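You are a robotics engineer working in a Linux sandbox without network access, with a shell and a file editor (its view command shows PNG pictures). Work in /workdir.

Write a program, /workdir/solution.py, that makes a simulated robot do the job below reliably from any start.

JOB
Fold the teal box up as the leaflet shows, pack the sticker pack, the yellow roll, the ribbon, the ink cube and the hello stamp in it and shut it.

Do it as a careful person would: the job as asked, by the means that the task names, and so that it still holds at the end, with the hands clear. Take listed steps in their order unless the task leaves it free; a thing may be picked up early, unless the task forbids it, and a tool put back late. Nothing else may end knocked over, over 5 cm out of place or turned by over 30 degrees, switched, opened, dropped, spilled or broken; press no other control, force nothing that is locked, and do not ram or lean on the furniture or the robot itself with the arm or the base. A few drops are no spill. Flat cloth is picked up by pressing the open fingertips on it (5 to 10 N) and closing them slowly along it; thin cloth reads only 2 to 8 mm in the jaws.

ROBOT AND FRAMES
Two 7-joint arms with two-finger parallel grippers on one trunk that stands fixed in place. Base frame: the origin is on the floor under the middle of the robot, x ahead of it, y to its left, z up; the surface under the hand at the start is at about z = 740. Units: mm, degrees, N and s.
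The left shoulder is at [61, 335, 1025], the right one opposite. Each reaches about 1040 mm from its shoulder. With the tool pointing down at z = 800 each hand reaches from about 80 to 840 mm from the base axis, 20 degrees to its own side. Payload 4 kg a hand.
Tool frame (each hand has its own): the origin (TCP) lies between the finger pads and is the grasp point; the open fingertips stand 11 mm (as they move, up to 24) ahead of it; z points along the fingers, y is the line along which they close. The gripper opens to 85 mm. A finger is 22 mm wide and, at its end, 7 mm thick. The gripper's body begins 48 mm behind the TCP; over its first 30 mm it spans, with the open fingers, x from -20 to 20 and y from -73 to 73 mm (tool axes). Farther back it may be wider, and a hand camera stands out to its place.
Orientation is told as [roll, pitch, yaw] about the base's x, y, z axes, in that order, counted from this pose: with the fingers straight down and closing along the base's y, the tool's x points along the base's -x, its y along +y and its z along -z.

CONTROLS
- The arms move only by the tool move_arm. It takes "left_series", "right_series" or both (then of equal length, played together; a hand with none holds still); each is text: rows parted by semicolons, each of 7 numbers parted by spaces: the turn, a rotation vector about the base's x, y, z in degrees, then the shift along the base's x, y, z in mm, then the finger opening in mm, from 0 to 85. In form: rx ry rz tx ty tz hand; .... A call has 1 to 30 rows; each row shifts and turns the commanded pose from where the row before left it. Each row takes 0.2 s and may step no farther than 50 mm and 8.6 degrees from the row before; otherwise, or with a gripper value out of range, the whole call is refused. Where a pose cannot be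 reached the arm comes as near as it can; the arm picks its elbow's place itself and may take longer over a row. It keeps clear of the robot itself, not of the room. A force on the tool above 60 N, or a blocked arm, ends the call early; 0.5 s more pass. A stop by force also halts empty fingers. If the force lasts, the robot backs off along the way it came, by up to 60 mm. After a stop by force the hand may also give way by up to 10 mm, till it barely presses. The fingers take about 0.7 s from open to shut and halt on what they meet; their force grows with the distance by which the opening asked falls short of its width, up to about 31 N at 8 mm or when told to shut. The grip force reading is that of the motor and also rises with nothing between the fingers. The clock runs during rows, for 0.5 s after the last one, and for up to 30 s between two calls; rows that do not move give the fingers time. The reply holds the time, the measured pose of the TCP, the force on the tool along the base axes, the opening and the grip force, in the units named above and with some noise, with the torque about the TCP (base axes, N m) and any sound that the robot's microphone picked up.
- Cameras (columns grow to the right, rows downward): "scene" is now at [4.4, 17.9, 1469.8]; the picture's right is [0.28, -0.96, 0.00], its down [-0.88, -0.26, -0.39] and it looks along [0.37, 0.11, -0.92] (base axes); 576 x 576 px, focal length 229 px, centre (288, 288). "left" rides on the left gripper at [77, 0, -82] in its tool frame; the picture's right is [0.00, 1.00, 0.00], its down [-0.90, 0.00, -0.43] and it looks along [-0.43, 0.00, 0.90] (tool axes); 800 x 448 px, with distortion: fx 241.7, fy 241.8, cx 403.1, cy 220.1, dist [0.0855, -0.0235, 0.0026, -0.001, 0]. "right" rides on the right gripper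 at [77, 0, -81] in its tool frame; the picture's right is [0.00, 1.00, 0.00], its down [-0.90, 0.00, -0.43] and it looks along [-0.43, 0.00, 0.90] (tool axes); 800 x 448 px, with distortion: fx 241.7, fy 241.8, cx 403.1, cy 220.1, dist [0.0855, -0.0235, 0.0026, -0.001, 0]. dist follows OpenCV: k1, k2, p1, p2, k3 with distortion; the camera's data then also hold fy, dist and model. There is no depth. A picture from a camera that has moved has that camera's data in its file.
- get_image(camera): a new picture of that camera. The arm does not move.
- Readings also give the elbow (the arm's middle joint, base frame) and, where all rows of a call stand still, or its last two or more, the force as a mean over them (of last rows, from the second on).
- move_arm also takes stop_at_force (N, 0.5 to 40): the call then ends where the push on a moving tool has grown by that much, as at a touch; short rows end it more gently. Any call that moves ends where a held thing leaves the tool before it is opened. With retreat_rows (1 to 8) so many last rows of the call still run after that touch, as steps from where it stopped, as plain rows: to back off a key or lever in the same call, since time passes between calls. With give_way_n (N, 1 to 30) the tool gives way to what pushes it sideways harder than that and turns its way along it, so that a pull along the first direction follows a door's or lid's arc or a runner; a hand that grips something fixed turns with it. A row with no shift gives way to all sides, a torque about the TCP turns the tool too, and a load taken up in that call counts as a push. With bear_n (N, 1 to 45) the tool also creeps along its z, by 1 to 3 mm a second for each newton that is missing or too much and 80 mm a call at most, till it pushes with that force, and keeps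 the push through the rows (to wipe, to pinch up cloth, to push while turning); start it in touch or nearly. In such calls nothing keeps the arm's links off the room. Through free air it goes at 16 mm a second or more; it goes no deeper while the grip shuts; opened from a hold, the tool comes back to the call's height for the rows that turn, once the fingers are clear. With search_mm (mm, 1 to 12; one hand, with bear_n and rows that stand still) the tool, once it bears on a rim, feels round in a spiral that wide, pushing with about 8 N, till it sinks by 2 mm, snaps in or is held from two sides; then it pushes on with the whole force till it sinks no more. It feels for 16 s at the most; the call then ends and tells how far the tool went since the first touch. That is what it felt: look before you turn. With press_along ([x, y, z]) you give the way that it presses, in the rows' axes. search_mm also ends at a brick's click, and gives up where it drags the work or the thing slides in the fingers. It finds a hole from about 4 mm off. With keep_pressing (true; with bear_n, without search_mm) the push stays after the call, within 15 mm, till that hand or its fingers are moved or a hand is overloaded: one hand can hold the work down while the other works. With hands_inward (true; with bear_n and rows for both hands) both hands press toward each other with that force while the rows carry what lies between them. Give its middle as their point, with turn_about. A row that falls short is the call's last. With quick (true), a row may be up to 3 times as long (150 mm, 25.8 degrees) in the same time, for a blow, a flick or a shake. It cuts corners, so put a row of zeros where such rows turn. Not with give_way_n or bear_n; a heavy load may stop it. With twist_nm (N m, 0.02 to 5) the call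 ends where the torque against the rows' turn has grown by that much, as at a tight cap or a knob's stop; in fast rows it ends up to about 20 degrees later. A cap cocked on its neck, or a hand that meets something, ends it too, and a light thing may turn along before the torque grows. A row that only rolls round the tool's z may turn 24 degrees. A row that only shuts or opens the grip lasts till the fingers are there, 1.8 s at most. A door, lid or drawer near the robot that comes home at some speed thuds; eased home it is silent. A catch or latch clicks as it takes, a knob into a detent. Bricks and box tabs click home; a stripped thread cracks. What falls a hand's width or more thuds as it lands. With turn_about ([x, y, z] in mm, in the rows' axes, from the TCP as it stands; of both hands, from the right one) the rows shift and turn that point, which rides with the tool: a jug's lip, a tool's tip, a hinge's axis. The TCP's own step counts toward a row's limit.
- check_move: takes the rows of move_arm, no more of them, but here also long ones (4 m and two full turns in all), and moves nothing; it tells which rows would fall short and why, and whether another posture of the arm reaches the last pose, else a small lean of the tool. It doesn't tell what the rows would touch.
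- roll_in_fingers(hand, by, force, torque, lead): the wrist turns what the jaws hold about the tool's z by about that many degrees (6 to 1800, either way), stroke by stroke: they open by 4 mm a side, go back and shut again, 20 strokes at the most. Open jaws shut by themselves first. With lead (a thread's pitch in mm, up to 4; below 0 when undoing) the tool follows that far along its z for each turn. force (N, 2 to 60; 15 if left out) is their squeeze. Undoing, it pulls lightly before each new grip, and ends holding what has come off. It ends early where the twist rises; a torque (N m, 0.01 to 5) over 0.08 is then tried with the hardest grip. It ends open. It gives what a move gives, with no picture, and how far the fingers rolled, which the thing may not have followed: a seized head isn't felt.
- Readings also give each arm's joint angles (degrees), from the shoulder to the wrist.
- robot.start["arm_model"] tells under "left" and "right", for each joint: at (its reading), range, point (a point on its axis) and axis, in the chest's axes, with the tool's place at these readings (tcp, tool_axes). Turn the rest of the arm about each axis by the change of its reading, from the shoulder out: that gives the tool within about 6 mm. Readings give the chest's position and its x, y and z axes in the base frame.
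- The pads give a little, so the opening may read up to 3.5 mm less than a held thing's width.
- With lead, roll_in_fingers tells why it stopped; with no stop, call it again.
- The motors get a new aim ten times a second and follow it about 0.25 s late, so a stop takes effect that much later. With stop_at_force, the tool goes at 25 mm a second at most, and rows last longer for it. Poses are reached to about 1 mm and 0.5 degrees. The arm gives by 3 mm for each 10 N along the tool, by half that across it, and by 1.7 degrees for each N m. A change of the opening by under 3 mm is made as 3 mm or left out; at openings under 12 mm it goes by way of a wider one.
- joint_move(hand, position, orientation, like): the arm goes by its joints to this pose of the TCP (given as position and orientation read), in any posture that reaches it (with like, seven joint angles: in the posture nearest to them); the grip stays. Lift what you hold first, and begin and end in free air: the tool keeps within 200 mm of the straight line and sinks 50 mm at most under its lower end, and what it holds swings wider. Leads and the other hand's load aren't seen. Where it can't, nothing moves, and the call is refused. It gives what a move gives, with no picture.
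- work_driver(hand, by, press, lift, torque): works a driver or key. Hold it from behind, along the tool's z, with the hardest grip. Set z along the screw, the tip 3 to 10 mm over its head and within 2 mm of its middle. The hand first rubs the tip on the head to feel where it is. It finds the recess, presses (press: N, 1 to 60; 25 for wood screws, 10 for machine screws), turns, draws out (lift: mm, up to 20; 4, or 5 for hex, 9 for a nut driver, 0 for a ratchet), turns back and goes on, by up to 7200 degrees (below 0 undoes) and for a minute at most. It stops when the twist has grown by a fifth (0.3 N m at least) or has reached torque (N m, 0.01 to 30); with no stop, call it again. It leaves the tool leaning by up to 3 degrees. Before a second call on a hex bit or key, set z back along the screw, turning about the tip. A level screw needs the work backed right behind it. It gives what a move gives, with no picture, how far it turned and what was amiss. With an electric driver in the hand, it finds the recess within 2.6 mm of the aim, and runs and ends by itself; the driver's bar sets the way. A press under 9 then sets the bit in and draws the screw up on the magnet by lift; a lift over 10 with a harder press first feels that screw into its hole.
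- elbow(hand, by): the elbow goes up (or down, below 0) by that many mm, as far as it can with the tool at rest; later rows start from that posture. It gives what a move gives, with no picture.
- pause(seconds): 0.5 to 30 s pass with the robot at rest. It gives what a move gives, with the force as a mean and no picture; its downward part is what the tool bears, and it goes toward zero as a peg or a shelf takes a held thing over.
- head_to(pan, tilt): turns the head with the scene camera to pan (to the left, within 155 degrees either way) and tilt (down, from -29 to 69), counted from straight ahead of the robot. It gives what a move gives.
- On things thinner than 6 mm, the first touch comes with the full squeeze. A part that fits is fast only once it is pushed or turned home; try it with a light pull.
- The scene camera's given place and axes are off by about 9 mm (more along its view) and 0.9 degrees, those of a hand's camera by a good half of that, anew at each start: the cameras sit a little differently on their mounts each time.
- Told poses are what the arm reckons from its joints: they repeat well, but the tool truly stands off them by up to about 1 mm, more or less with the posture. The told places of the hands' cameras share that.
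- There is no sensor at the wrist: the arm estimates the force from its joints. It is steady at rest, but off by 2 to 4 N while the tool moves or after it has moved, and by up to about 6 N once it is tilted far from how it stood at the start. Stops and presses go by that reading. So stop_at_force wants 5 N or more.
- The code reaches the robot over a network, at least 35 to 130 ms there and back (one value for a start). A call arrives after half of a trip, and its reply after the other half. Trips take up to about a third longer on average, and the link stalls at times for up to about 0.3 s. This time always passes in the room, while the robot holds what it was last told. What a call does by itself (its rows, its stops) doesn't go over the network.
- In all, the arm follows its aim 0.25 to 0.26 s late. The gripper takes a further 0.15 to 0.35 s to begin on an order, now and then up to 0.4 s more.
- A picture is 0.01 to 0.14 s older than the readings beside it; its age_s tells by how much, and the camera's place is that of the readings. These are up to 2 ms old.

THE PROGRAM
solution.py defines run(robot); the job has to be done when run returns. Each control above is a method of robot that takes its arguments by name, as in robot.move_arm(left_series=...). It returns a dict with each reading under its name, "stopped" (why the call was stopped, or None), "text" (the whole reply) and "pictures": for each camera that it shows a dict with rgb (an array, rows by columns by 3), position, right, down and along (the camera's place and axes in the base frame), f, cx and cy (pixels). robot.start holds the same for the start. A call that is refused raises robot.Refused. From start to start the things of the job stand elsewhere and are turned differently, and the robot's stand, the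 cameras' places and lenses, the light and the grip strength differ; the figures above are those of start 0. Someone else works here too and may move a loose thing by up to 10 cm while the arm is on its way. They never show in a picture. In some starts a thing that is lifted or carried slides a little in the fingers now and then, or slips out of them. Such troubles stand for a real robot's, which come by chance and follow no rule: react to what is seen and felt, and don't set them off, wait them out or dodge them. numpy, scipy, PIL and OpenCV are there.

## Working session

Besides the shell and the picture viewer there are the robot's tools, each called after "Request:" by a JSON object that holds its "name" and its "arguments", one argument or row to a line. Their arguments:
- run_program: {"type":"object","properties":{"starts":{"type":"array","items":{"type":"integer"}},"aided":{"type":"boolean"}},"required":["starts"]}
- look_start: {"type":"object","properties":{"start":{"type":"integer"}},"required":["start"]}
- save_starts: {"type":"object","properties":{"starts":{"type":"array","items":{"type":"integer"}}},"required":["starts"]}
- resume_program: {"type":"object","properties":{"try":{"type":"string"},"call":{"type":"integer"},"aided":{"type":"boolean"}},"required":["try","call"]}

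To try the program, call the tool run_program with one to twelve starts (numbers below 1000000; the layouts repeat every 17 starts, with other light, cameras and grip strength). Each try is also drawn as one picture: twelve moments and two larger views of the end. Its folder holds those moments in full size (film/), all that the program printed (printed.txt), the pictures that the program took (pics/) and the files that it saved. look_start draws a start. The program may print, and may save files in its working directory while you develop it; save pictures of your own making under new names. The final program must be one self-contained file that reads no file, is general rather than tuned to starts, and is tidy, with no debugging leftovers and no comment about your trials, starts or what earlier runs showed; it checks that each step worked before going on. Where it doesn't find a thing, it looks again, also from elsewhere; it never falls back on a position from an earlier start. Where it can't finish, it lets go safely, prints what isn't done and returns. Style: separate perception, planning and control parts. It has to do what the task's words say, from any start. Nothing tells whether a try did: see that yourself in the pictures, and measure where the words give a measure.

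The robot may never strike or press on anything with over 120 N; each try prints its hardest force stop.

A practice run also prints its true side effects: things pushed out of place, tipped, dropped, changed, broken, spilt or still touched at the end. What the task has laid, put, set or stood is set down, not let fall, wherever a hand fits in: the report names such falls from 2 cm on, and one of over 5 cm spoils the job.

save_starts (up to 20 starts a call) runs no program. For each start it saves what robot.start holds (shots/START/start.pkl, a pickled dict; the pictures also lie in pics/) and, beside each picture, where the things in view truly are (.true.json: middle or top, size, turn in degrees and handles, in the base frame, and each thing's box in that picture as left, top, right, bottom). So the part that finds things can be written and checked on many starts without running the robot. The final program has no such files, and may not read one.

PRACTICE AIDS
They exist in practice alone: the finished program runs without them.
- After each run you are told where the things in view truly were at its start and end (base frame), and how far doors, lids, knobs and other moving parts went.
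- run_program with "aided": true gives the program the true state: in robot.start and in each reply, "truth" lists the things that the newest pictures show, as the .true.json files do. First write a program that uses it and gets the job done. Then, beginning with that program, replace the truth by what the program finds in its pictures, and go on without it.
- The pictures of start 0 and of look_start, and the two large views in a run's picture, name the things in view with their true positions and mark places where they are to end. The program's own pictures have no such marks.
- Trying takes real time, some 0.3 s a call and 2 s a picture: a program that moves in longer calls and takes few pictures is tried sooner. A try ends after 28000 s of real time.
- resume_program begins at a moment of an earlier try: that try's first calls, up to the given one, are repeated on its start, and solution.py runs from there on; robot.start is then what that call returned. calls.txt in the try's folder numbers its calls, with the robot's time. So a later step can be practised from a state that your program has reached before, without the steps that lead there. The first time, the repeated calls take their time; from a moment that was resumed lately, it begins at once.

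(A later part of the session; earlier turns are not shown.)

```bash
cd /workdir && cat src/p2_planning.py
```

```text
# ======================================================================================
# Planning
# ======================================================================================
# A pose holds the TCP, the attitude (yaw, lean toward +u, lean toward +v) and the opening, in
# the box frame.  A part that is None stays as it is.

Pose = namedtuple('Pose', 'position attitude width', defaults=(None, None, None))
STILL = Pose()
POINTING_DOWN = np.diag([-1.0, 1.0, -1.0])
SHOULDERS = {LEFT: vec(61, 335, 1025), RIGHT: vec(61, -335, 1025)}
SIGNS = {LEFT: 1, RIGHT: -1}
WRIST_BEHIND_TCP = 310


def tool_axes(attitude):
    yaw, lean_u, lean_v = attitude
    return rotation((-lean_v, lean_u, 0)) @ about_z(yaw) @ POINTING_DOWN


def attitude_of(axes, about_yaw):
    """The attitude of these tool axes, with the yaw within half a turn of `about_yaw`."""
    up = -axes[:, 2]
    leans = math.degrees(math.acos(np.clip(up[2], -1, 1))) * up[:2] / max(np.linalg.norm(up[:2]), 1e-9)
    roll = tool_axes((0, *leans)).T @ axes
    return vec(about_yaw + wrap(-math.degrees(math.atan2(roll[1, 0], roll[0, 0])) - about_yaw), *leans)


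def turned(attitude, angle):
    return vec(attitude[0] + angle, *(about_z(angle)[:2, :2] @ attitude[1:]))


def arm_to(hand, position, attitude):
    """The distance and the bearing from the shoulder to the wrist for a pose in the base frame."""
    arm = position - WRIST_BEHIND_TCP * tool_axes(attitude)[:, 2] - SHOULDERS[hand]
    return np.linalg.norm(arm), math.degrees(math.atan2(arm[1], arm[0]))


def within_reach(hand, box, pose):
    attitude = turned(vec(*pose.attitude), box.yaw)
    distance, bearing = arm_to(hand, box.to_base(pose.position), attitude)
    return 258 < distance < 712 and 30 < SIGNS[hand] * (attitude[0] - bearing) < 310


def tip_ahead(width):
    """How far the fingertips stand ahead of the TCP; they swing on 57.5 mm links."""
    return math.sqrt(57.5 ** 2 - (width / 2 - 5.5) ** 2) - 33


def finger_points(width):
    tip = tip_ahead(width)
    pads = [(x, s * (width / 2 + 7), tip - up) for x in (-11, 11) for s in (-1, 1) for up in range(0, 38, 2)]
    backs = [(x, s * (width / 2 + 13.5), tip - up) for x in (-7.5, 7.5) for s in (-1, 1) for up in range(6, 38, 2)]
    return np.array(pads + backs)


def tips_at(point, attitude, width=0):
    """The middle of the fingertips over a point and their lowest corner at its height."""
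    axes = tool_axes(attitude)
    position = vec(*point) - axes[:, 2] * tip_ahead(width)
    position[2] = point[2] - (finger_points(width) @ axes[2]).min()
    return Pose(position, attitude, width)


def pad_at(point, attitude, facing, width):
    """The lower edge of the pad that faces a direction at a point."""
    axes = tool_axes(attitude)
    edge = vec(0, -np.sign(axes[:, 1] @ facing) * width / 2, tip_ahead(width))
    return Pose(vec(*point) - axes @ edge, attitude, width)


def above(pose, z):
    return pose._replace(position=vec(*pose.position[:2], z))


def nudged(pose, *shift):
    return pose._replace(position=pose.position + vec(*shift))


# ---- folding -------------------------------------------------------------------------

class FlatFold:
    """A panel that lies flat and is raised by its free edge with one pad of an open hand.

    The pad butts against the edge and prises it up by friction until the crease gives.  Then it
    sweeps the panel well past its place, since the card springs back.  All along the hand leans
    `away` from the hand that holds the card down, toed in so that the pad's low corner leads.
    """

    def __init__(self, name, hand, hinge, out, length, yaw, away, leans, sweep, least, slide=0):
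        self.name, self.hand, self.length, self.yaw, self.leans = name, hand, length, yaw, leans
        self.hinge, self.out, self.away = vec(*hinge, 0), vec(*out, 0), vec(*away, 0)
        self.sweep, self.least, self.slide = sweep, least, slide

    def at(self, distance, z, lean=12, progress=0):
        aside = np.interp(progress, (0, 1), self.leans)
        yaw = self.yaw - 3 * (1 - progress) * np.cross(self.away, self.out)[2]
        point = self.hinge + distance * self.out + progress * self.slide * self.away + vec(0, 0, z + 11 * sind(aside))
        return pad_at(point, (yaw, *(lean * self.out + aside * self.away)[:2]), -self.out, 60)

    def ready(self):
        return self.at(self.length + 7, 12, 6)

    def pushing(self, depth):
        return self.at(self.length - depth, -2, 6)

    def prising(self, depth):
        """Up to 40 degrees with the push kept on, then back out."""
        lead = 1.5 - 2.5 * self.out[0]

        def pose(angle, depth, lead):
            radius = self.length - depth
            return self.at(radius * cosd(angle) - lead * sind(angle),
                           0.6 + radius * sind(angle) + lead * cosd(angle), 6)

        up = [pose(angle, depth, lead) for angle in range(0, 41, 4)]
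        down = [pose(30, depth - 4, lead - 2), pose(22, depth - 5, lead / 2 - 2),
                pose(16, depth - 6, lead / 2 - 3), pose(16, -4, 0)]
        return up + [STILL] * 2, down

    def lifting(self):
        rise = [self.at(self.length * cosd(a) - 8, max(2.8, self.length * sind(a) - 7))
                for a in (15, 20, 25, 32, 40, 50, 60)]
        return [self.at(self.length + 5, 2.5), self.at(self.length - 8, 2.5)] + rise

    def on_arc(self, angle):
        radius = self.length - 8
        return self.at(radius * cosd(angle) + 2 * sind(angle), 1.5 + radius * sind(angle) - 2 * cosd(angle),
                       progress=np.clip((angle - 60) / 50, 0, 1))

    def sweeping(self, top):
        return [self.on_arc(angle) for angle in (*range(70, top, 8), top)]

    def leaving(self, top):
        rest = 0.5 * top
        out = self.at(self.length * cosd(rest - 25) + 6, self.length - 6, progress=1)
        watch = nudged(above(out, 125), *(-self.out * 90 * abs(self.out[0])))
        return [self.on_arc(angle) for angle in range(top - 12, int(rest) + 10, -12)] + [out, above(out, 100), watch]

    def choices(self):
        """Where it may come to rest; a side's ears are bent outward on the way."""
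        ears = [name for name, panel in PANELS.items() if panel.parent == self.name]
        return [{self.name: angle, **dict.fromkeys(ears, bend)} for angle in range(0, 113, 4)
                for bend in ((-14, -25, -36) if ears and angle > 60 else (0,))]


class EarFold:
    """An ear of a standing side, swept round into the tray with the shut fingers."""

    def __init__(self, side, end, hand, attitude, sweep, least):
        self.name, self.hand, self.attitude, self.sweep, self.least = f'{side} {end} ear', hand, attitude, sweep, least
        self.side, self.su, self.sv = f'{side} side', (1 if side == 'far' else -1), (1 if end == 'front' else -1)
        self.hinge = vec(88.5 * self.su, PANELS[self.name].point[1], 0)
        self.radius = 40 if end == 'front' else 35

    def at(self, angle, gap=0):
        along = vec(-self.su * sind(angle), self.sv * cosd(angle), 0)
        normal = vec(-self.su * cosd(angle), -self.sv * sind(angle), 0)
        pose = tips_at(self.hinge + self.radius * along + vec(0, 0, 22), self.attitude)
        points = pose.position + finger_points(0) @ tool_axes(self.attitude).T
        return nudged(pose, *(-normal * (((points[points[:, 2] < 45] - self.hinge) @ normal).max() + CARD / 2 + gap)))

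    def ready(self):
        return self.at(-34, 7)

    def sweeping(self, top):
        return [self.at(angle) for angle in (*range(-20, top, 15), top)]

    def leaving(self, top):
        out = self.at(72, 4)
        return [self.at(angle) for angle in range(top - 15, 75, -15)] + [out, above(out, 100)]

    def choices(self, box):
        """Where it may come to rest; its side may sag under the sweep."""
        return [{self.name: angle, self.side: box.angle(self.side) - sag}
                for angle in range(-44, 97, 4) for sag in ((0, 5, 10) if angle > 60 else (0,))]


PARKING = {LEFT: vec(380, 560, TABLE_TOP + 260), RIGHT: vec(380, -560, TABLE_TOP + 260)}
Hold = namedtuple('Hold', 'hand pose')
HOLD_FRONT = Hold(LEFT, tips_at((0, 45, 4), (0, 0, 33)))
HOLD_BACK = Hold(RIGHT, tips_at((0, -45, 4), (-180, 0, -33)))
HOLD_BACK_WALL = Hold(RIGHT, tips_at((0, -106, 4), (-180, 0, -33)))
HOLD_LID = Hold(LEFT, tips_at((-4, -168, 4), (180, -8, 30)))

SIDES = {
    'far': (FlatFold('far side', RIGHT, (86, 0), (1, 0), 45, -270, (0, -1), (8, 16), 172, 76, 30), HOLD_FRONT),
    'near': (FlatFold('near side', LEFT, (-86, 2), (-1, 0), 45, 90, (0, 1), (8, 18), 172, 76, 30), HOLD_BACK),
}
EARS = (
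    (EarFold('far', 'back', RIGHT, (-270, 0, -15), 168, 85), HOLD_FRONT),
    (EarFold('near', 'back', RIGHT, (-270, 15, -15), 168, 85), HOLD_FRONT),
    (EarFold('far', 'front', LEFT, (0, 0, 20), 155, 78), HOLD_BACK),
    (EarFold('near', 'front', LEFT, (0, 0, 15), 155, 78), HOLD_BACK),
)
LID_FOLDS = (
    FlatFold('near wing', RIGHT, (-81, -214), (-1, 0), 38, -270, (0, -1), (12, 18), 172, 92),
    FlatFold('far wing', RIGHT, (81, -214), (1, 0), 38, -270, (0, -1), (12, 18), 172, 92),
    FlatFold('flap', RIGHT, (38, -277), (0, -1), 39, -180, (1, 0), (0, 12), 102, 45),
)

FRONT_EDGE = FlatFold('inner', LEFT, (0, 126.5), (0, 1), 48.5, 0, (1, 0), (0, 0), None, None)
FRONT_WALL = ('front', 'rim', 'inner')
LOCKED_TRAY = {'front': 89.5, 'rim': 81, 'inner': 98, 'far side': 89, 'near side': 89,
               'far front ear': 89.5, 'near front ear': 89.5}
RIM_PRESSER = tips_at((44, 76.5, 48), (-180, 24, -5))


def outer_pad(v, z, lean, width, u=0):
    """The left hand astride the front wall, placed by the pad that is outside the tray."""
    return pad_at((u, v, z), (0, 0, lean), (0, -1, 0), width)


def curling_path():
    """Pushes the free edge of the front wall up and over, so that its creases give."""
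    up = ((181, 2.5), (168, 2.5), (165, 12), (159, 24), (148, 39), (135, 51))
    over = ((118, 56), (102, 57), (86, 55), (72, 51), (62, 46), (58, 41))
    back = ((69, 56), (86, 62), (102, 65), (119, 64), (140, 60), (146, 62))
    return FRONT_EDGE.ready(), *[[outer_pad(v, z, 12, 60) for v, z in part] for part in (up, over, back)]


def raising_path():
    """Gets under the front wall and raises it, where only the creases beyond it have given."""
    under = ((136, 5), (127, 6))
    up = [(81 + 42 * cosd(angle), 1.5 + 42 * sind(angle)) for angle in range(15, 80, 8)]
    back = ((104, 37), (116, 36), (140, 78))
    return outer_pad(165, 8, 30, 60), *[[outer_pad(v, z, 30, 60) for v, z in part] for part in (under, up, back)]


def bending_path(front, slope):
    """Creases the inner wall against the front wall, where only the front wall's crease has given."""
    def inner_pad(front, slope, up, out, width):
        crease = vec(0, 81, CARD / 2) + 52.5 * vec(0, cosd(front), sind(front))
        point = crease + up * vec(0, cosd(slope), sind(slope)) + out * vec(0, sind(slope), -cosd(slope))
        return pad_at(point, (0, 0, 90 - slope), (0, 1, 0), width)

    astride = [inner_pad(front, slope, 8, -20, 40), *[inner_pad(front, slope, 8, -4, 8)] * 4]
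    down = [inner_pad(front + share * (2 - front), slope + share * (116 - slope), 7, 7 * share - 4, 8)
            for share in np.linspace(0.1, 1, 10)]
    back = [inner_pad(angle, 104, 8, -4, 8) for angle in (10, 20, 30)] + [inner_pad(34, 100, 8, -20, 40)] * 3
    return inner_pad(front, slope, 55, -20, 40), astride, down, back + [inner_pad(34, 96, 60, -20, 40)]


def rolling_path():
    """Stands the front wall up and tucks the inner wall down, till both lie between the pads.

    The inner fingertip stays high till the front wall stands, so as not to trap the ears.
    """
    over = ((128, 23, 40, 40), (112, 25, 46, 43), (97, 30, 52, 45), (81, 32, 55, 45), (81, 32, 40, 40),
            (81, 33, 20, 37), (82, 33, 0, 35))
    down = ((83, 26, 0, 30), (83, 20, 0, 24), (83, 14, 0, 20), (83, 8, 0, 16), (83, 8, 0, 9))
    return outer_pad(170, 33, 40, 40, u=-42), *[[outer_pad(*pose, u=-42) for pose in part] for part in (over, down)]


def rocking_path(*leans):
    """Leans the hand that pinches the doubled wall, which shears the inner wall up or down."""
    return [outer_pad(83, 13, lean, 9, u=-42)._replace(width=0) for lean in leans]


def front_choices():
    """How the front wall may rest till it is locked.  It draws the sides up or bears them down."""
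    names = (*FRONT_WALL, 'far side', 'near side')
    cracked = itertools.product((0, 8), (0, 10, 36, 50), (0, 12, 45))
    curled = itertools.product(range(22, 58, 7), (6, 30, 50), (10, 30, 51, 72), (84,), (84,))
    sagged = [(55, rim, 9, side, side) for rim, side in ((13, 66), (20, 71), (27, 76))]
    return [dict(zip(names, angles)) for angles in (*cracked, *curled, *sagged)]


def tray_lifter(angle, push):
    """The shut fingertips against the front wall, with the tray tipped up by an angle."""
    normal, up = vec(0, cosd(angle), sind(angle)), vec(0, -sind(angle), cosd(angle))
    point, attitude = vec(0, -81, CARD / 2) + (163.5 - push) * normal + 22 * up, (90, 0, 35 - angle / 9)
    axes = tool_axes(attitude)
    position = point - axes[:, 2] * tip_ahead(0)
    return Pose(position - normal * ((position + finger_points(0) @ axes.T - point) @ normal).min(), attitude, 0)


def on_rim(angle, down=0):
    """The shut fingertips on top of the front wall, with the tray tipped up by an angle."""
    lean = 25 - angle / 4
    v, z = vec(-81, CARD / 2) + 163 * vec(cosd(angle), sind(angle)) + 46.5 * vec(-sind(angle), cosd(angle))
    return tips_at((0, v - 11 * cosd(lean) * (1 - angle / 60), z - down), (260, 0, lean))


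def lid_point(back, lid, distance, out):
    """A point on the lid's middle line, `out` above its middle plane."""
    along, normal = vec(0, -cosd(back + lid), sind(back + lid)), vec(0, -sind(back + lid), -cosd(back + lid))
    return vec(0, -81 - 45 * cosd(back), CARD / 2 + 45 * sind(back)) + distance * along + out * normal


def lid_pusher(back, lid, distance, lean, gap=0):
    """The wide open hand with the back of its front fingertip on the lid."""
    attitude, tip = (-180, 0, -lean), tip_ahead(85)
    axes, normal = tool_axes(attitude), vec(0, -sind(back + lid), -cosd(back + lid))
    finger = np.array([(0, -42.5, tip), (0, -49.5, tip), (0, -56, tip - 6)]) @ axes.T
    position = lid_point(back, lid, distance, CARD / 2 + gap) - finger[1]
    return Pose(position - normal * ((finger - finger[1]) @ normal).min(), attitude, 85)


def braced_pusher(lid, gap=0):
    """The front fingertip on the lid while the rear pad keeps the back wall upright."""
    pose = lid_pusher(90, lid, 85, 98 - lid, gap)
    rear = pose.position + tool_axes(pose.attitude) @ vec(0, 42.5, tip_ahead(85))
    return lid_pusher(90, lid, 85 + (-82.8 - rear[1]) / sind(lid), 98 - lid, gap)


def lid_path(back, lid):
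    """From beside the open lid to half shut."""
    start = lid_pusher(back - 2, lid - 2, 140, 38, gap=14) if lid < 20 else lid_pusher(back - 2, lid - 2, 100, 40, gap=20)
    rising = [lid_pusher(b, lid, np.interp(b, (74, 85, 90), (142, 130, 115)) if lid < 20 else 100, 39)
              for b in (*range(int(back), 88, 6), 90)]
    closing = [lid_pusher(90, a, max(88, 115 - 1.2 * a), 40) for a in range(int(lid) + 5, 50, 5)]
    return start, rising + closing + [braced_pusher(52)]


def flap_pusher(lid, flap):
    """The shut fingertips against the flap's outside, but no lower than the top of the box."""
    slope = lid + flap
    point = lid_point(90, lid, 151, 0) + vec(0, 29 * sind(slope) - CARD / 2 * cosd(slope), 29 * cosd(slope) + CARD / 2 * sind(slope))
    return tips_at((0, point[1] + 11.5, max(52, point[2])), (260, 0, 2))


def lid_choices():
    ajar = [{'back': back, 'lid': lid, 'flap': 62} for back in range(38, 91, 7) for lid in range(0, 85, 7)]
    return ajar + [{'back': 88, 'lid': lid, 'flap': 86} for lid in range(76, 98, 3)]


# ---- where to work -------------------------------------------------------------------

def foot_near(table, y0, y1):
    """The least x of a leaflet's foot between two values of y."""
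    points = [point for foot in table.leaflets for point in np.linspace(*foot, 30) if y0 <= point[1] <= y1]
    return min([point[0] for point in points], default=np.inf)


def first_side(box, table):
    """The side with more room at its edge, from the leaflet behind or the table's edge in front."""
    far, near = box.to_base([(131, 0, 0), (-131, 0, 0)])
    far_room = foot_near(table, far[1] - 130, far[1] + 60) - far[0] - 42
    return 'far' if far_room > min(20, near[0] - table.near - 22) else 'near'


def work_place(box, table, things, front_room):
    """A place within both arms' reach that leaves `front_room` (u, v pairs) free of the things."""
    x = min(max(425, table.near + 152), foot_near(table, -570, -90) - 180)
    y = -240 - 0.4 * max(0, 425 - x)
    for thing in things:
        for point in thing.outline():
            y = min([y] + [point[1] - v for u, v in front_room if abs(point[0] - x) < u + 8])
    return box.moved(x, max(y, table.right + 341), 0)


ROOM_TO_FOLD = ((20, 208), (90, 188), (150, 150))
ROOM_TO_TIP = ((20, 125), (95, 100))


def sliding_path(box, goal, grip, obstacles):
    """Places through which the box is slid by its point `grip` with the least rubbing on things."""
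    outline = box.from_base(np.vstack(panel_corners(box)))
    outline = np.vstack([np.linspace(a, b, 8) for a, b in zip(outline, np.roll(outline, -1, 0))])

    def clearance_along(path):
        gaps = []
        for a, b in zip([box] + path, path):
            for share in np.linspace(0.1, 1, 10):
                yaw = a.yaw + share * (b.yaw - a.yaw)
                held = (1 - share) * a.to_base(grip) + share * b.to_base(grip)
                points = (outline - grip) @ about_z(yaw).T + held
                gaps.append(np.linalg.norm(points[:, None, :2] - obstacles[:, :2], axis=2).min(initial=15))
        return sum(gaps) / len(gaps) + min(gaps)

    backed_off = [[box.moved(*box.to_base((0, -back, 0))[:2], box.yaw), goal] for back in (25, 50)]
    return max([[goal]] + backed_off, key=lambda path: clearance_along(path) - 0.5 * len(path))


# ---- packing -------------------------------------------------------------------------

# A slot is a thing as it is to lie in the box frame; the fingers close across its yaw.

SLOTS = {
    'sticker pack': (32, 25, 0),
    'yellow roll': (-16, -41, 60),
    'ribbon': (-46, 0, 153),
    'ink cube': (-44, 44, 90),
    'hello stamp': (47, -32, 90),
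}
BEARINGS = np.array([(cosd(angle), sind(angle)) for angle in range(0, 360, 3)])
FLOOR = vec(73, 66, 73, 70)        # toward +u, +v, -u and -v: clear of where the wings and the flap go
WALLS = vec(84.5, 72, 84.5, 77.5)
PLAY = 3.5
FINGER = np.array([(-11, 0), (11, 0), (11, 7), (8, 13.5), (-8, 13.5), (-11, 7)])
Transfer = namedtuple('Transfer', 'hand grasp place')


def in_box_frame(thing, box):
    u, v, z = box.from_base(thing[1:4])
    return thing._replace(x=u, y=v, z=z, yaw=thing.yaw - box.yaw)


def extent(outline):
    """How far an outline reaches toward each of the bearings."""
    return (outline @ BEARINGS.T).max(0)


def lane_between(first, second):
    """The width of the widest straight lane between two extents."""
    return -(first + np.roll(second, len(BEARINGS) // 2)).min()


def room_within(bounds, reach):
    return bounds - reach[::len(BEARINGS) // 4]


def is_packed(thing, box):
    return room_within(FLOOR, extent(in_box_frame(thing, box).outline())).min() >= 0


def packing_gaps(slots, taken):
    """The gaps that things and fingers keep when the slots are filled one after another."""
    taken, gaps = list(taken), []
    for slot in slots:
        body, finger = extent(slot.outline()), FINGER + vec(0, slot.kind.width / 2 + PLAY)
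        fingers = [extent(s * finger @ about_z(slot.yaw)[:2, :2].T + vec(slot.x, slot.y)) for s in (1, -1)]
        gaps += [*room_within(FLOOR + 1.5, body), *room_within(WALLS + 1.5, np.maximum(*fingers))]
        gaps += [lane_between(part, neighbour) for part in (body, *fingers) for neighbour in taken]
        taken.append(body)
    return np.array(gaps)


def spread_out(slots, taken):
    """The least gap and the slots, shifted till they leave as much room as they can."""
    def shifted(shifts):
        return [slot._replace(x=slot.x + du, y=slot.y + dv, yaw=wrap(slot.yaw + 2 * turn * slot.kind.round, 180))
                for slot, (du, dv, turn) in zip(slots, shifts.reshape(-1, 3))]

    def crowding(shifts):
        return logsumexp(-packing_gaps(shifted(shifts), taken)) + 1e-4 * shifts @ shifts

    best = shifted(minimize(crowding, np.zeros(3 * len(slots)), method='SLSQP', options={'maxiter': 25, 'eps': 1e-3}).x)
    return packing_gaps(best, taken).min(), best


def free_slots(queue, packed):
    """Slots for the first thing of the queue, those first that leave the rest of it most room."""
    taken, chance = [extent(thing.outline()) for thing in packed], np.random.default_rng(0)

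    def laid(places):
        return spread_out([thing._replace(x=u, y=v, z=CARD, yaw=yaw) for thing, (u, v, yaw) in zip(queue, places)], taken)

    usual = laid(SLOTS[thing.name] for thing in queue)
    if usual[0] > 4.5:
        yield usual[1][0]
    layouts = [usual] + [laid((*chance.uniform(-50, 50, 2), chance.choice((0, 90))) for _ in queue) for _ in range(40)]
    yield from (slots[0] for gap, slots in sorted(layouts, reverse=True)[:8] if gap > 2)
    if len(queue) > 1:
        yield from free_slots(queue[:1], packed)


def thing_points(thing):
    """Points on a thing's top, close along its outline."""
    outline, middle = thing.outline(), vec(thing.x, thing.y)
    outline = np.vstack([np.linspace(a, b, math.ceil(math.dist(a, b) / 3), endpoint=False)
                         for a, b in zip(outline, np.roll(outline, -1, 0))])
    points = np.vstack([outline] + [middle + share * (outline[::3] - middle) for share in (0.75, 0.5, 0.2)])
    return np.c_[points, np.full(len(points), thing.z + thing.kind.height)]


def leaflet_points(table):
    points = [vec(*point, TABLE_TOP) + vec(LEAFLET_SLOPE * height + behind, 0, height)
              for foot in table.leaflets for point in np.linspace(*foot, 36)
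              for height in np.linspace(10, LEAFLET_HEIGHT, 9) for behind in (-6, 40 * (height > 250))]
    return np.array(points).reshape(-1, 3)


def box_points(box):
    points = np.vstack([placed(box.frames(), EDGE_PANEL, EDGE_PLACE + vec(0, 0, face)) for face in (0, CARD)])
    return points[points[:, 2] > TABLE_TOP + 25]


def gripper_points(width):
    """The outline of the hand, level by level, in its tool frame."""
    def block(x0, x1, y0, y1, up):
        corners = np.array([(x0, y0), (x1, y0), (x1, y1), (x0, y1)])
        sides = [np.linspace(a, b, 2 + int(np.abs(b - a).max() / (4 if up < 10 else 12)))
                 for a, b in zip(corners, np.roll(corners, -1, 0))]
        return [(x, y, tip_ahead(width) - up) for x, y in np.vstack(sides)]

    half, knuckle, points = width / 2, 63 + 15 * width / 85, []
    for s in (1, -1):
        points += block(-11, 11, s * half, s * (half + 7), 0) + block(-8, 8, s * half, s * (half + 13.5), 6)
        points += block(-14, 14, s * half, s * (half + 21), 42) + block(-19, 19, s * half, s * knuckle, 52)
    points += block(-42, 42, -30, 30, 90) + block(-57, 105, -22, 22, 95) + block(-47, 90, -55, 55, 155)
    return np.array(points)


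def clearance(pose, obstacles, most=30):
    """The least level distance from the hand, coming down to a pose, to anything that high."""
    points = pose.position + gripper_points(pose.width) @ tool_axes(pose.attitude).T
    near = obstacles[np.linalg.norm(obstacles[:, :2] - pose.position[:2], axis=1) < 170]
    gaps = np.linalg.norm(points[:, None, :2] - near[:, :2], axis=2)
    return gaps[points[:, None, 2] < near[:, 2] + 3].min(initial=most)


def overflight(start, end, obstacles):
    """Poses along the line from start to end, raised where the hand would not clear the obstacles."""
    count = 1 + int(max(math.dist(start.position, end.position) / 40, math.dist(start.attitude, end.attitude) / 20))
    poses = [Pose(p, a, end.width) for p, a in zip(np.linspace(start.position, end.position, count + 1),
                                                   np.linspace(start.attitude, end.attitude, count + 1))]
    hand, needs = gripper_points(60)[::3], []
    for pose in poses:
        points = pose.position + hand @ tool_axes(pose.attitude).T
        over = np.linalg.norm(points[:, None, :2] - obstacles[:, :2], axis=2) < 22
        needs.append(pose.position[2] + (obstacles[:, 2] + 22 - points[:, None, 2])[over].max(initial=-500))
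    ridge = np.minimum(np.maximum.accumulate(needs), np.maximum.accumulate(needs[::-1])[::-1])
    path = [above(pose, max(pose.position[2], z)) for pose, z in zip(poses, ridge)]
    return path if any(ridge > [pose.position[2] for pose in poses]) else []


def grip_pose(thing, yaw, lean, play):
    """The hand round a thing's upper part, leaning about its closing line, with `play` at each pad."""
    point = thing.x, thing.y, thing.z + max(8, thing.kind.height - 12) - 11 * sind(abs(lean))
    return tips_at(point, turned(vec(0, lean, 0), yaw), thing.kind.width)._replace(width=thing.kind.width + 2 * play)


def plan_transfer(thing, slot, box, obstacles):
    """The hand and the poses with which a thing is best taken and set in its slot, or None."""
    obstacles, thing, kind = box.from_base(obstacles), in_box_frame(thing, box), thing.kind
    period = 15 if kind.round else 90 if kind.length == kind.width else 180
    options = []
    for hand, lean, end in itertools.product(HANDS, (0, 10, -10, 20, -20), slot.yaw + np.arange(-360, 361, 180)):
        place = grip_pose(slot, end, lean, PLAY)
        room = clearance(place, obstacles, 4.5) if within_reach(hand, box, above(place, 90)) else 0
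        if room < 2.5:
            continue
        for yaw, play in itertools.product(wrap(thing.yaw, period) + np.arange(-360, 361, period), (11, 5)):
            cost = abs(yaw - end) / 90 + abs(lean) / 4 + 6 * (hand == RIGHT) - play / 2 - 3 * room
            options.append((cost, Transfer(hand, grip_pose(thing, yaw, lean, play), place)))
    best, found = np.inf, None
    for cost, transfer in sorted(options, key=lambda option: option[0]):
        if cost - 18 > best:
            break
        if all(within_reach(transfer.hand, box, pose) for pose in (transfer.grasp, above(transfer.grasp, 130))):
            room = clearance(transfer.grasp, obstacles, 18)
            if room > 2.5 and cost - room < best:
                best, found = cost - room, transfer
    return found


def way_out(pose, box, table):
    """The pose drawn back toward the robot till the hand can turn freely of the leaflets."""
    point = box.to_base(pose.position)
    point[0] = min(point[0], foot_near(table, point[1] - 260, point[1] + 130) - 115)
    return pose._replace(position=box.from_base(point))


def carrying_path(transfer, box, table):
    """Low over the table, then just over the wall."""
    grasp, place = transfer.grasp._replace(width=None), transfer.place._replace(width=None)
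    high = nudged(place, 0, 0, 52)
    path = [nudged(grasp, 0, 0, 36)]
    path.append(way_out(path[0], box, table))
    shares = np.linspace(0, 1, 30)[:, None]
    line = path[1].position * (1 - shares) + above(high, path[1].position[2]).position * shares
    clear = np.flatnonzero(line[:, 1] > 170)
    if len(clear):
        share = shares[clear[-1]]
        path.append(Pose(line[clear[-1]], grasp.attitude * (1 - share) + place.attitude * share))
    if min(pose.position[1] for pose in path) < 150:
        path = [above(pose, high.position[2]) for pose in path]
    return path + [above(path[-1], high.position[2]), high]
```

```bash
cd /workdir && sed -n 1,380p src/p3_control.py
```

```text
# ======================================================================================
# Control
# ======================================================================================

class Arms:
    """Moves the two hands through poses that are given in the frame of `box`."""

    def __init__(self, robot):
        self.robot, self.reading = robot, robot.start
        self.box = Box(0, 0, 0)
        self.aims, self.clicks = {}, 0

    def take_over(self, hand):
        """Brings an arm into its usual posture, if need be, and reads how far its wrist is wound."""
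        joints = self.reading[hand + '_joint angles']
        if min(joints[1], joints[5]) < 0 or max(abs(joints[0]), abs(joints[4])) > 100:
            try:
                self.reading = self.robot.joint_move(
                    hand=hand, position=list(self.reading[hand + '_position']),
                    orientation=list(self.reading[hand + '_orientation']), like=[0, 25, 0, 90, 0, 75, -150 * SIGNS[hand]])
            except self.robot.Refused as refusal:
                print(f'the {hand} arm keeps its posture: {refusal}')
        position = vec(*self.reading[hand + '_position'])
        yaw = arm_to(hand, position, (0, 0, 0))[1] + SIGNS[hand] * (170 - self.reading[hand + '_joint angles'][6])
        self.aims[hand] = Pose(position, vec(yaw, 0, 0), min(85.0, self.width(hand)))
        self.take_measured(hand)

    def width(self, hand):
        return self.reading[hand + '_width']

    def force(self, hand):
        return vec(*self.reading[hand + '_ft_force']) @ about_z(self.box.yaw)

    def aim(self, hand):
        aim = self.aims[hand]
        return Pose(self.box.from_base(aim.position), turned(aim.attitude, -self.box.yaw))

    def take_measured(self, hand):
        axes = Rotation.from_euler('xyz', self.reading[hand + '_orientation'], degrees=True).as_matrix()
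        self.aims[hand] = self.aims[hand]._replace(
            position=vec(*self.reading[hand + '_position']),
            attitude=attitude_of(axes @ POINTING_DOWN, self.aims[hand].attitude[0]))

    def _rows(self, hand, poses, step):
        rows, last = [], self.aims[hand]
        for pose in poses:
            position = last.position if pose.position is None else self.box.to_base(pose.position)
            attitude = last.attitude if pose.attitude is None else turned(vec(*pose.attitude), self.box.yaw)
            width = last.width if pose.width is None else float(np.clip(pose.width, 0, 85))
            count = math.ceil(max(1, np.linalg.norm(position - last.position) / step,
                                  np.linalg.norm(attitude - last.attitude) / 7.5))
            rows += [Pose(p, a, width) for p, a in zip(np.linspace(last.position, position, count + 1)[1:],
                                                       np.linspace(last.attitude, attitude, count + 1)[1:])]
            last = rows[-1]
        return rows

    def _series(self, hand, rows):
        texts = []
        for row in rows:
            last = self.aims[hand]
            share = 1 / max(1, math.dist(row.position, last.position) / 48, math.dist(row.attitude, last.attitude) / 8)
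            self.aims[hand] = row = row._replace(position=last.position + share * (row.position - last.position),
                                                 attitude=last.attitude + share * (row.attitude - last.attitude))
            turn = Rotation.from_matrix(tool_axes(row.attitude) @ tool_axes(last.attitude).T).as_rotvec(degrees=True)
            texts.append(' '.join(f'{value:.3f}' for value in (*turn, *(row.position - last.position), row.width)))
        return ';'.join(texts)

    def move(self, paths, step=45, carrying=False, **options):
        """Plays the hands' paths together.  Returns whether a touch ended it, if one was asked for."""
        rows = {hand: self._rows(hand, paths.get(hand, ()), step) for hand in HANDS}
        count = max(map(len, rows.values()))
        for hand in HANDS:
            rows[hand] += (rows[hand][-1:] or [self.aims[hand]]) * (count - len(rows[hand]))
        done = 0
        while done < count:
            before = dict(self.aims)
            series = {hand + '_series': self._series(hand, rows[hand][done:done + 30]) for hand in HANDS}
            try:
                self.reading = self.robot.move_arm(**series, **options)
            except self.robot.Refused as refusal:
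                self.aims = before
                raise Setback(f'a move was refused: {refusal}')
            self.clicks += self.reading['text'].partition('heard:')[2].partition('\n')[0].count('click')
            stop = self.reading['stopped'] or ''
            short = 'out of reach' in self.reading['text']
            if not stop and not short:
                done += 30
                continue
            row = re.search(r'row (\d+)', stop or self.reading['text'])
            done += int(row.group(1)) if row else 1
            misses = []
            for hand in HANDS:
                self.aims[hand] = aim = rows[hand][min(done, count) - 1]
                if stop or f'{hand} hand out of reach' in self.reading['text']:
                    self.take_measured(hand)
                misses.append(math.dist(aim.position, self.aims[hand].position))
            if 'held thing left' in stop:
                if carrying:
                    raise Setback('it slipped out of the fingers')
                done -= 1
            elif short:
                if max(misses) > 25:
                    raise Setback('a pose was out of reach')
            elif 'stop_at_force' in options:
                return True
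            else:
                raise Setback(stop)
        return False

    def go(self, hand, *poses, **options):
        return self.move({hand: poses}, **options)

    def shift(self, hand, *shift, wait=0, **options):
        return self.go(hand, nudged(self.aim(hand), *shift), *[STILL] * wait, **options)

    def fly(self, paths, **options):
        """Moves through free air and makes up for it where a hand has strayed from its aim."""
        self.move(paths, **options)
        again = {hand: [self.aim(hand), STILL] for hand in paths
                 if math.dist(self.aims[hand].position, self.reading[hand + '_position']) > 3}
        for hand in again:
            self.take_measured(hand)
        self.move(again, **options)

    def settle(self, hand, *poses, **options):
        """Ends in free air and takes up the small lag of the arm there."""
        self.go(hand, *poses, STILL, STILL, **options)
        self.aims[hand] = self.aims[hand]._replace(position=vec(*self.reading[hand + '_position']))

    def press(self, hand, force):
        """From just above the card, presses straight down on it, as far as the arm may be bent."""
        free, depth = self.force(hand), 13
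        self.shift(hand, 0, 0, -depth, wait=2, step=4)
        for _ in range(4):
            felt = self.force(hand) - free
            aside = np.where(np.abs(felt[:2]) > 4, felt[:2], 0)
            deeper = min(np.clip((force - felt[2]) / 2, -3, 9), 30 - depth)
            if deeper < 1.5 and not aside.any():
                break
            depth += deeper
            self.shift(hand, *np.clip(aside / 2, -5, 5), -deeper, wait=2, step=4)
        if (self.force(hand) - free)[2] < force / 3:
            raise Setback('the card is not held down')


class Job:
    """The steps of the job.  Each is looked at afterwards and tried again if it did not work."""

    TRIES = 4
    FOLD_TRIES = 6

    def __init__(self, robot):
        self.robot, self.arms = robot, Arms(robot)
        self.mounts, self.settled, self.things = {}, {}, {}
        self.lifted, self.fallen = set(), set()
        self.table = self.clutter = self.hold = self.load = None

    @property
    def box(self):
        return self.arms.box

    @box.setter
    def box(self, box):
        self.arms.box = box

    # ---- looking ---------------------------------------------------------------------

    def view(self, camera):
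        return View(camera, self.robot.get_image(camera=camera)['pictures'][camera], self.mounts.get(camera))

    def scene_views(self):
        """The scene from the head as it is, then turned to other sides."""
        yield self.view('scene')
        for pan, tilt in ((0, 62), (-25, 60), (25, 60), (0, 62)):
            self.robot.head_to(pan=pan, tilt=tilt)
            yield self.view('scene')

    def lookout(self, v, z, yaw):
        """A pose over the box's middle line from which to look down, with a yaw in the base frame."""
        point = self.box.to_base((0, v, z))
        point[0] = max(330, min(point[0], foot_near(self.table, -1000, 1000) - 125))
        return Pose(self.box.from_base(point), (yaw - self.box.yaw, 0, 0), 0)

    def survey(self):
        """Finds the blank, calibrates the cameras on it and maps the table."""
        for hand in HANDS:
            self.arms.take_over(hand)
        for scene in self.scene_views():
            box = search_box(scene, Box(450, -200, 0), range(-180, 180, 12))
            if box is None:
                continue
            self.box = search_box(scene, box, box.yaw + np.arange(-8, 9, 2))
            self.table = find_table(scene, self.box)
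            if abs(self.box.yaw) > 60 or self.box.y > 50:
                raise Failure('the blank lies where the arms cannot work on it')
            views = [scene]
            for left_yaw, right_yaw, z in ((250, -90, 140), (180, -180, 100), (90, -265, 160)):
                self.arms.move({LEFT: [self.lookout(150, z, left_yaw), STILL],
                                RIGHT: [self.lookout(-170, z, right_yaw), STILL]})
                views += [self.view(hand) for hand in HANDS]
            box, mounts = calibrate(views, self.box)
            if min(agreement([view], box) for view in views) > 0.3:
                self.box, self.mounts = box, mounts
                self.table = find_table(scene, box)
                self.notice(scene)
                self.clutter = find_clutter(scene, box, self.table, self.things.values())
                return
            self.stand_aside()
        raise Failure('the blank was not found')

    def measure(self, cameras=HANDS, choices=()):
        views = [self.view(camera) for camera in cameras]
        box = measure_box(views, self.box, choices)
        if agreement(views, box) < 0.33:
            raise Setback('the box is not where it was')
        self.box = box.folded(self.settled)
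        return views

    def find_box_again(self, choices):
        """Looks at the box from above and, if it has moved far, seeks it with the head."""
        scenes = self.scene_views()
        while True:
            self.travel({LEFT: self.lookout(150, 200, 180), RIGHT: self.lookout(-170, 200, -180)}, 200)
            try:
                return self.measure(choices=choices)
            except Setback:
                self.stand_aside()
                scene = next(scenes, None)
                if scene is None:
                    raise Failure('the box was lost from sight')
                self.box = seek_box(scene, self.box, choices) or self.box

    # ---- moving about ----------------------------------------------------------------

    def let_go(self):
        if self.hold:
            hand, self.hold = self.hold.hand, None
            self.arms.go(hand, above(self.arms.aim(hand), 36), step=8)

    def flight(self, start, *poses):
        """The path through these poses that keeps over the box and whatever stands about."""
        obstacles = self.box.from_base(np.vstack([box_points(self.box)[::2], self.clutter]))
        path = []
        for pose in poses:
            pose = pose._replace(attitude=start.attitude if pose.attitude is None else vec(*pose.attitude))
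            path += overflight(start, pose, obstacles) + [pose]
            start = pose
        return [pose for pose, following in zip(path, path[1:]) if following.position[2] != pose.position[2]
                or not np.allclose(following.position, pose.position)] + [path[-1], STILL]

    def travel(self, targets, height):
        """Lifts the hands and takes them above their target poses."""
        if self.hold and self.hold.hand in targets:
            self.let_go()
        lifts = {hand: above(self.arms.aim(hand), min(height, 130)) for hand in targets
                 if self.arms.aim(hand).position[2] < min(height, 130) - 1}
        self.arms.move({hand: [pose] for hand, pose in lifts.items()})
        self.arms.fly({hand: self.flight(self.arms.aim(hand), above(pose, height)) for hand, pose in targets.items()})

    def reach_over(self, hand, pose, height):
        """Takes a hand above a pose, by way of the room in front of the leaflets."""
        start, end = self.arms.aim(hand), above(pose, height)
        if np.abs(np.r_[start.position[:2] - end.position[:2], start.attitude - end.attitude]).max() < 20:
            path = [end, STILL]
        else:
            start = above(start, max(start.position[2], 105))
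            detour = [way_out(pose, self.box, self.table) for pose in (start, end)]
            path = [start, *self.flight(start, *detour, end)]
        self.arms.fly({hand: path})

    def stand_aside(self, hands=HANDS):
        """Takes hands up and out of the head's view of the table."""
        for hand in hands:
            pose = Pose(self.box.from_base(PARKING[hand]), vec(SIGNS[hand] * 180 - self.box.yaw, 0, 0))
            if np.linalg.norm(pose.position - self.arms.aim(hand).position) > 10:
                self.reach_over(hand, pose, pose.position[2])

    def achieve(self, what, done, act, choices=()):
        """Acts until the box is seen to be as it should."""
        for attempt in range(self.FOLD_TRIES):
            if done():
                return
            try:
                act(min(attempt, 3))
                self.measure(choices=choices)
            except Setback as setback:
                print(f'{what}: {setback}')
                self.recover(choices)
        if not done():
            raise Failure(f'{what} did not work')

    def recover(self, choices=()):
        for _ in range(self.TRIES):
            try:
                self.release()
                return self.find_box_again(choices)
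            except Setback as setback:
                print(f'drawing back: {setback}')
        raise Failure('the hands cannot draw back')

    def release(self):
        """Opens a hand that pinches something and lifts it, then the one that holds the card down."""
        self.put_back()
        arms = self.arms
        for hand in sorted(HANDS, key=lambda hand: arms.aims[hand].width == 0 and arms.width(hand) < 1.5):
            if arms.width(hand) > arms.aims[hand].width + 1.5:
                arms.go(hand, *[Pose(width=arms.width(hand) + 28)] * 4)
            if arms.aim(hand).position[2] < 150:
                arms.go(hand, above(arms.aim(hand), 150), step=15)
        self.hold = None

    def hold_down(self, hold):
        self.arms.go(hold.hand, above(hold.pose, 50))
        self.arms.settle(hold.hand, nudged(hold.pose, 0, 0, 3), step=12)
        self.hold = hold
        self.arms.press(hold.hand, 36)

    def get_set(self, hand, start, hold, height=105):
        """One hand above `start` and the other holding the card down, on a fresh look at the box."""
        for _ in range(self.TRIES):
            box = self.box
            self.travel({hand: start, **({} if self.hold is hold else {hold.hand: hold.pose})}, height)
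            if self.hold is hold:
                return
            self.measure()
            if box.distance_to(self.box) < 10:
                box = self.box
                self.hold_down(hold)
                self.measure([hand])
                if box.distance_to(self.box) < 10:
                    return
                self.let_go()
        raise Setback('the box does not stay in place')

    # ---- folding ---------------------------------------------------------------------

    def crack(self, fold, force):
        """Prises a flat panel up until its crease gives."""
        arms, hand, helper = self.arms, fold.hand, other(fold.hand)
        arms.go(hand, above(fold.ready(), 50))
        arms.settle(hand, fold.ready(), step=15)
        free, depth = arms.force(hand), 14
        arms.go(hand, fold.pushing(-7), fold.pushing(4), step=4)
        arms.move({hand: [fold.pushing(depth), STILL, STILL], helper: [nudged(arms.aim(helper), *(8 * fold.out))]}, step=3)
        missing = force - (arms.force(hand) - free) @ fold.out
        if missing > 1.5:
            depth += min(7, missing / 1.1)
            arms.go(hand, fold.pushing(depth), STILL, step=3)
        up, down = fold.prising(depth)
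        arms.go(hand, *up, step=3)
        arms.move({hand: down, helper: [nudged(arms.aim(helper), *(-8 * fold.out))]}, step=4)

    def fold_flat(self, fold, hold, height=105):
        def act(attempt):
            self.get_set(fold.hand, fold.ready(), hold, height)
            if self.box.angle(fold.name) < 6:
                self.crack(fold, 19 + 3 * attempt)
            else:
                self.arms.settle(fold.hand, above(fold.ready(), 50), fold.ready(), step=15)
            top = fold.sweep + 2 * attempt * (self.box.angle(fold.name) > 30)
            self.arms.go(fold.hand, *fold.lifting(), step=5)
            self.arms.go(fold.hand, *fold.sweeping(top), *[STILL] * (15 if top > 120 else 2))
            self.arms.go(fold.hand, *fold.leaving(top), step=14)

        self.achieve(f'folding the {fold.name}', lambda: self.box.angle(fold.name) >= fold.least, act, fold.choices())

    def fold_ear(self, ear, hold):
        def act(attempt):
            self.get_set(ear.hand, ear.ready(), hold)
            top = ear.sweep + 3 * attempt
            self.arms.settle(ear.hand, ear.ready(), step=25)
            self.arms.go(ear.hand, *ear.sweeping(top), *[STILL] * 15)
            self.arms.go(ear.hand, *ear.leaving(top))

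        self.achieve(f'folding the {ear.name}', lambda: self.box.angle(ear.name) >= ear.least, act,
                     ear.choices(self.box))

    def slide_box(self, goal, hand, grip):
```

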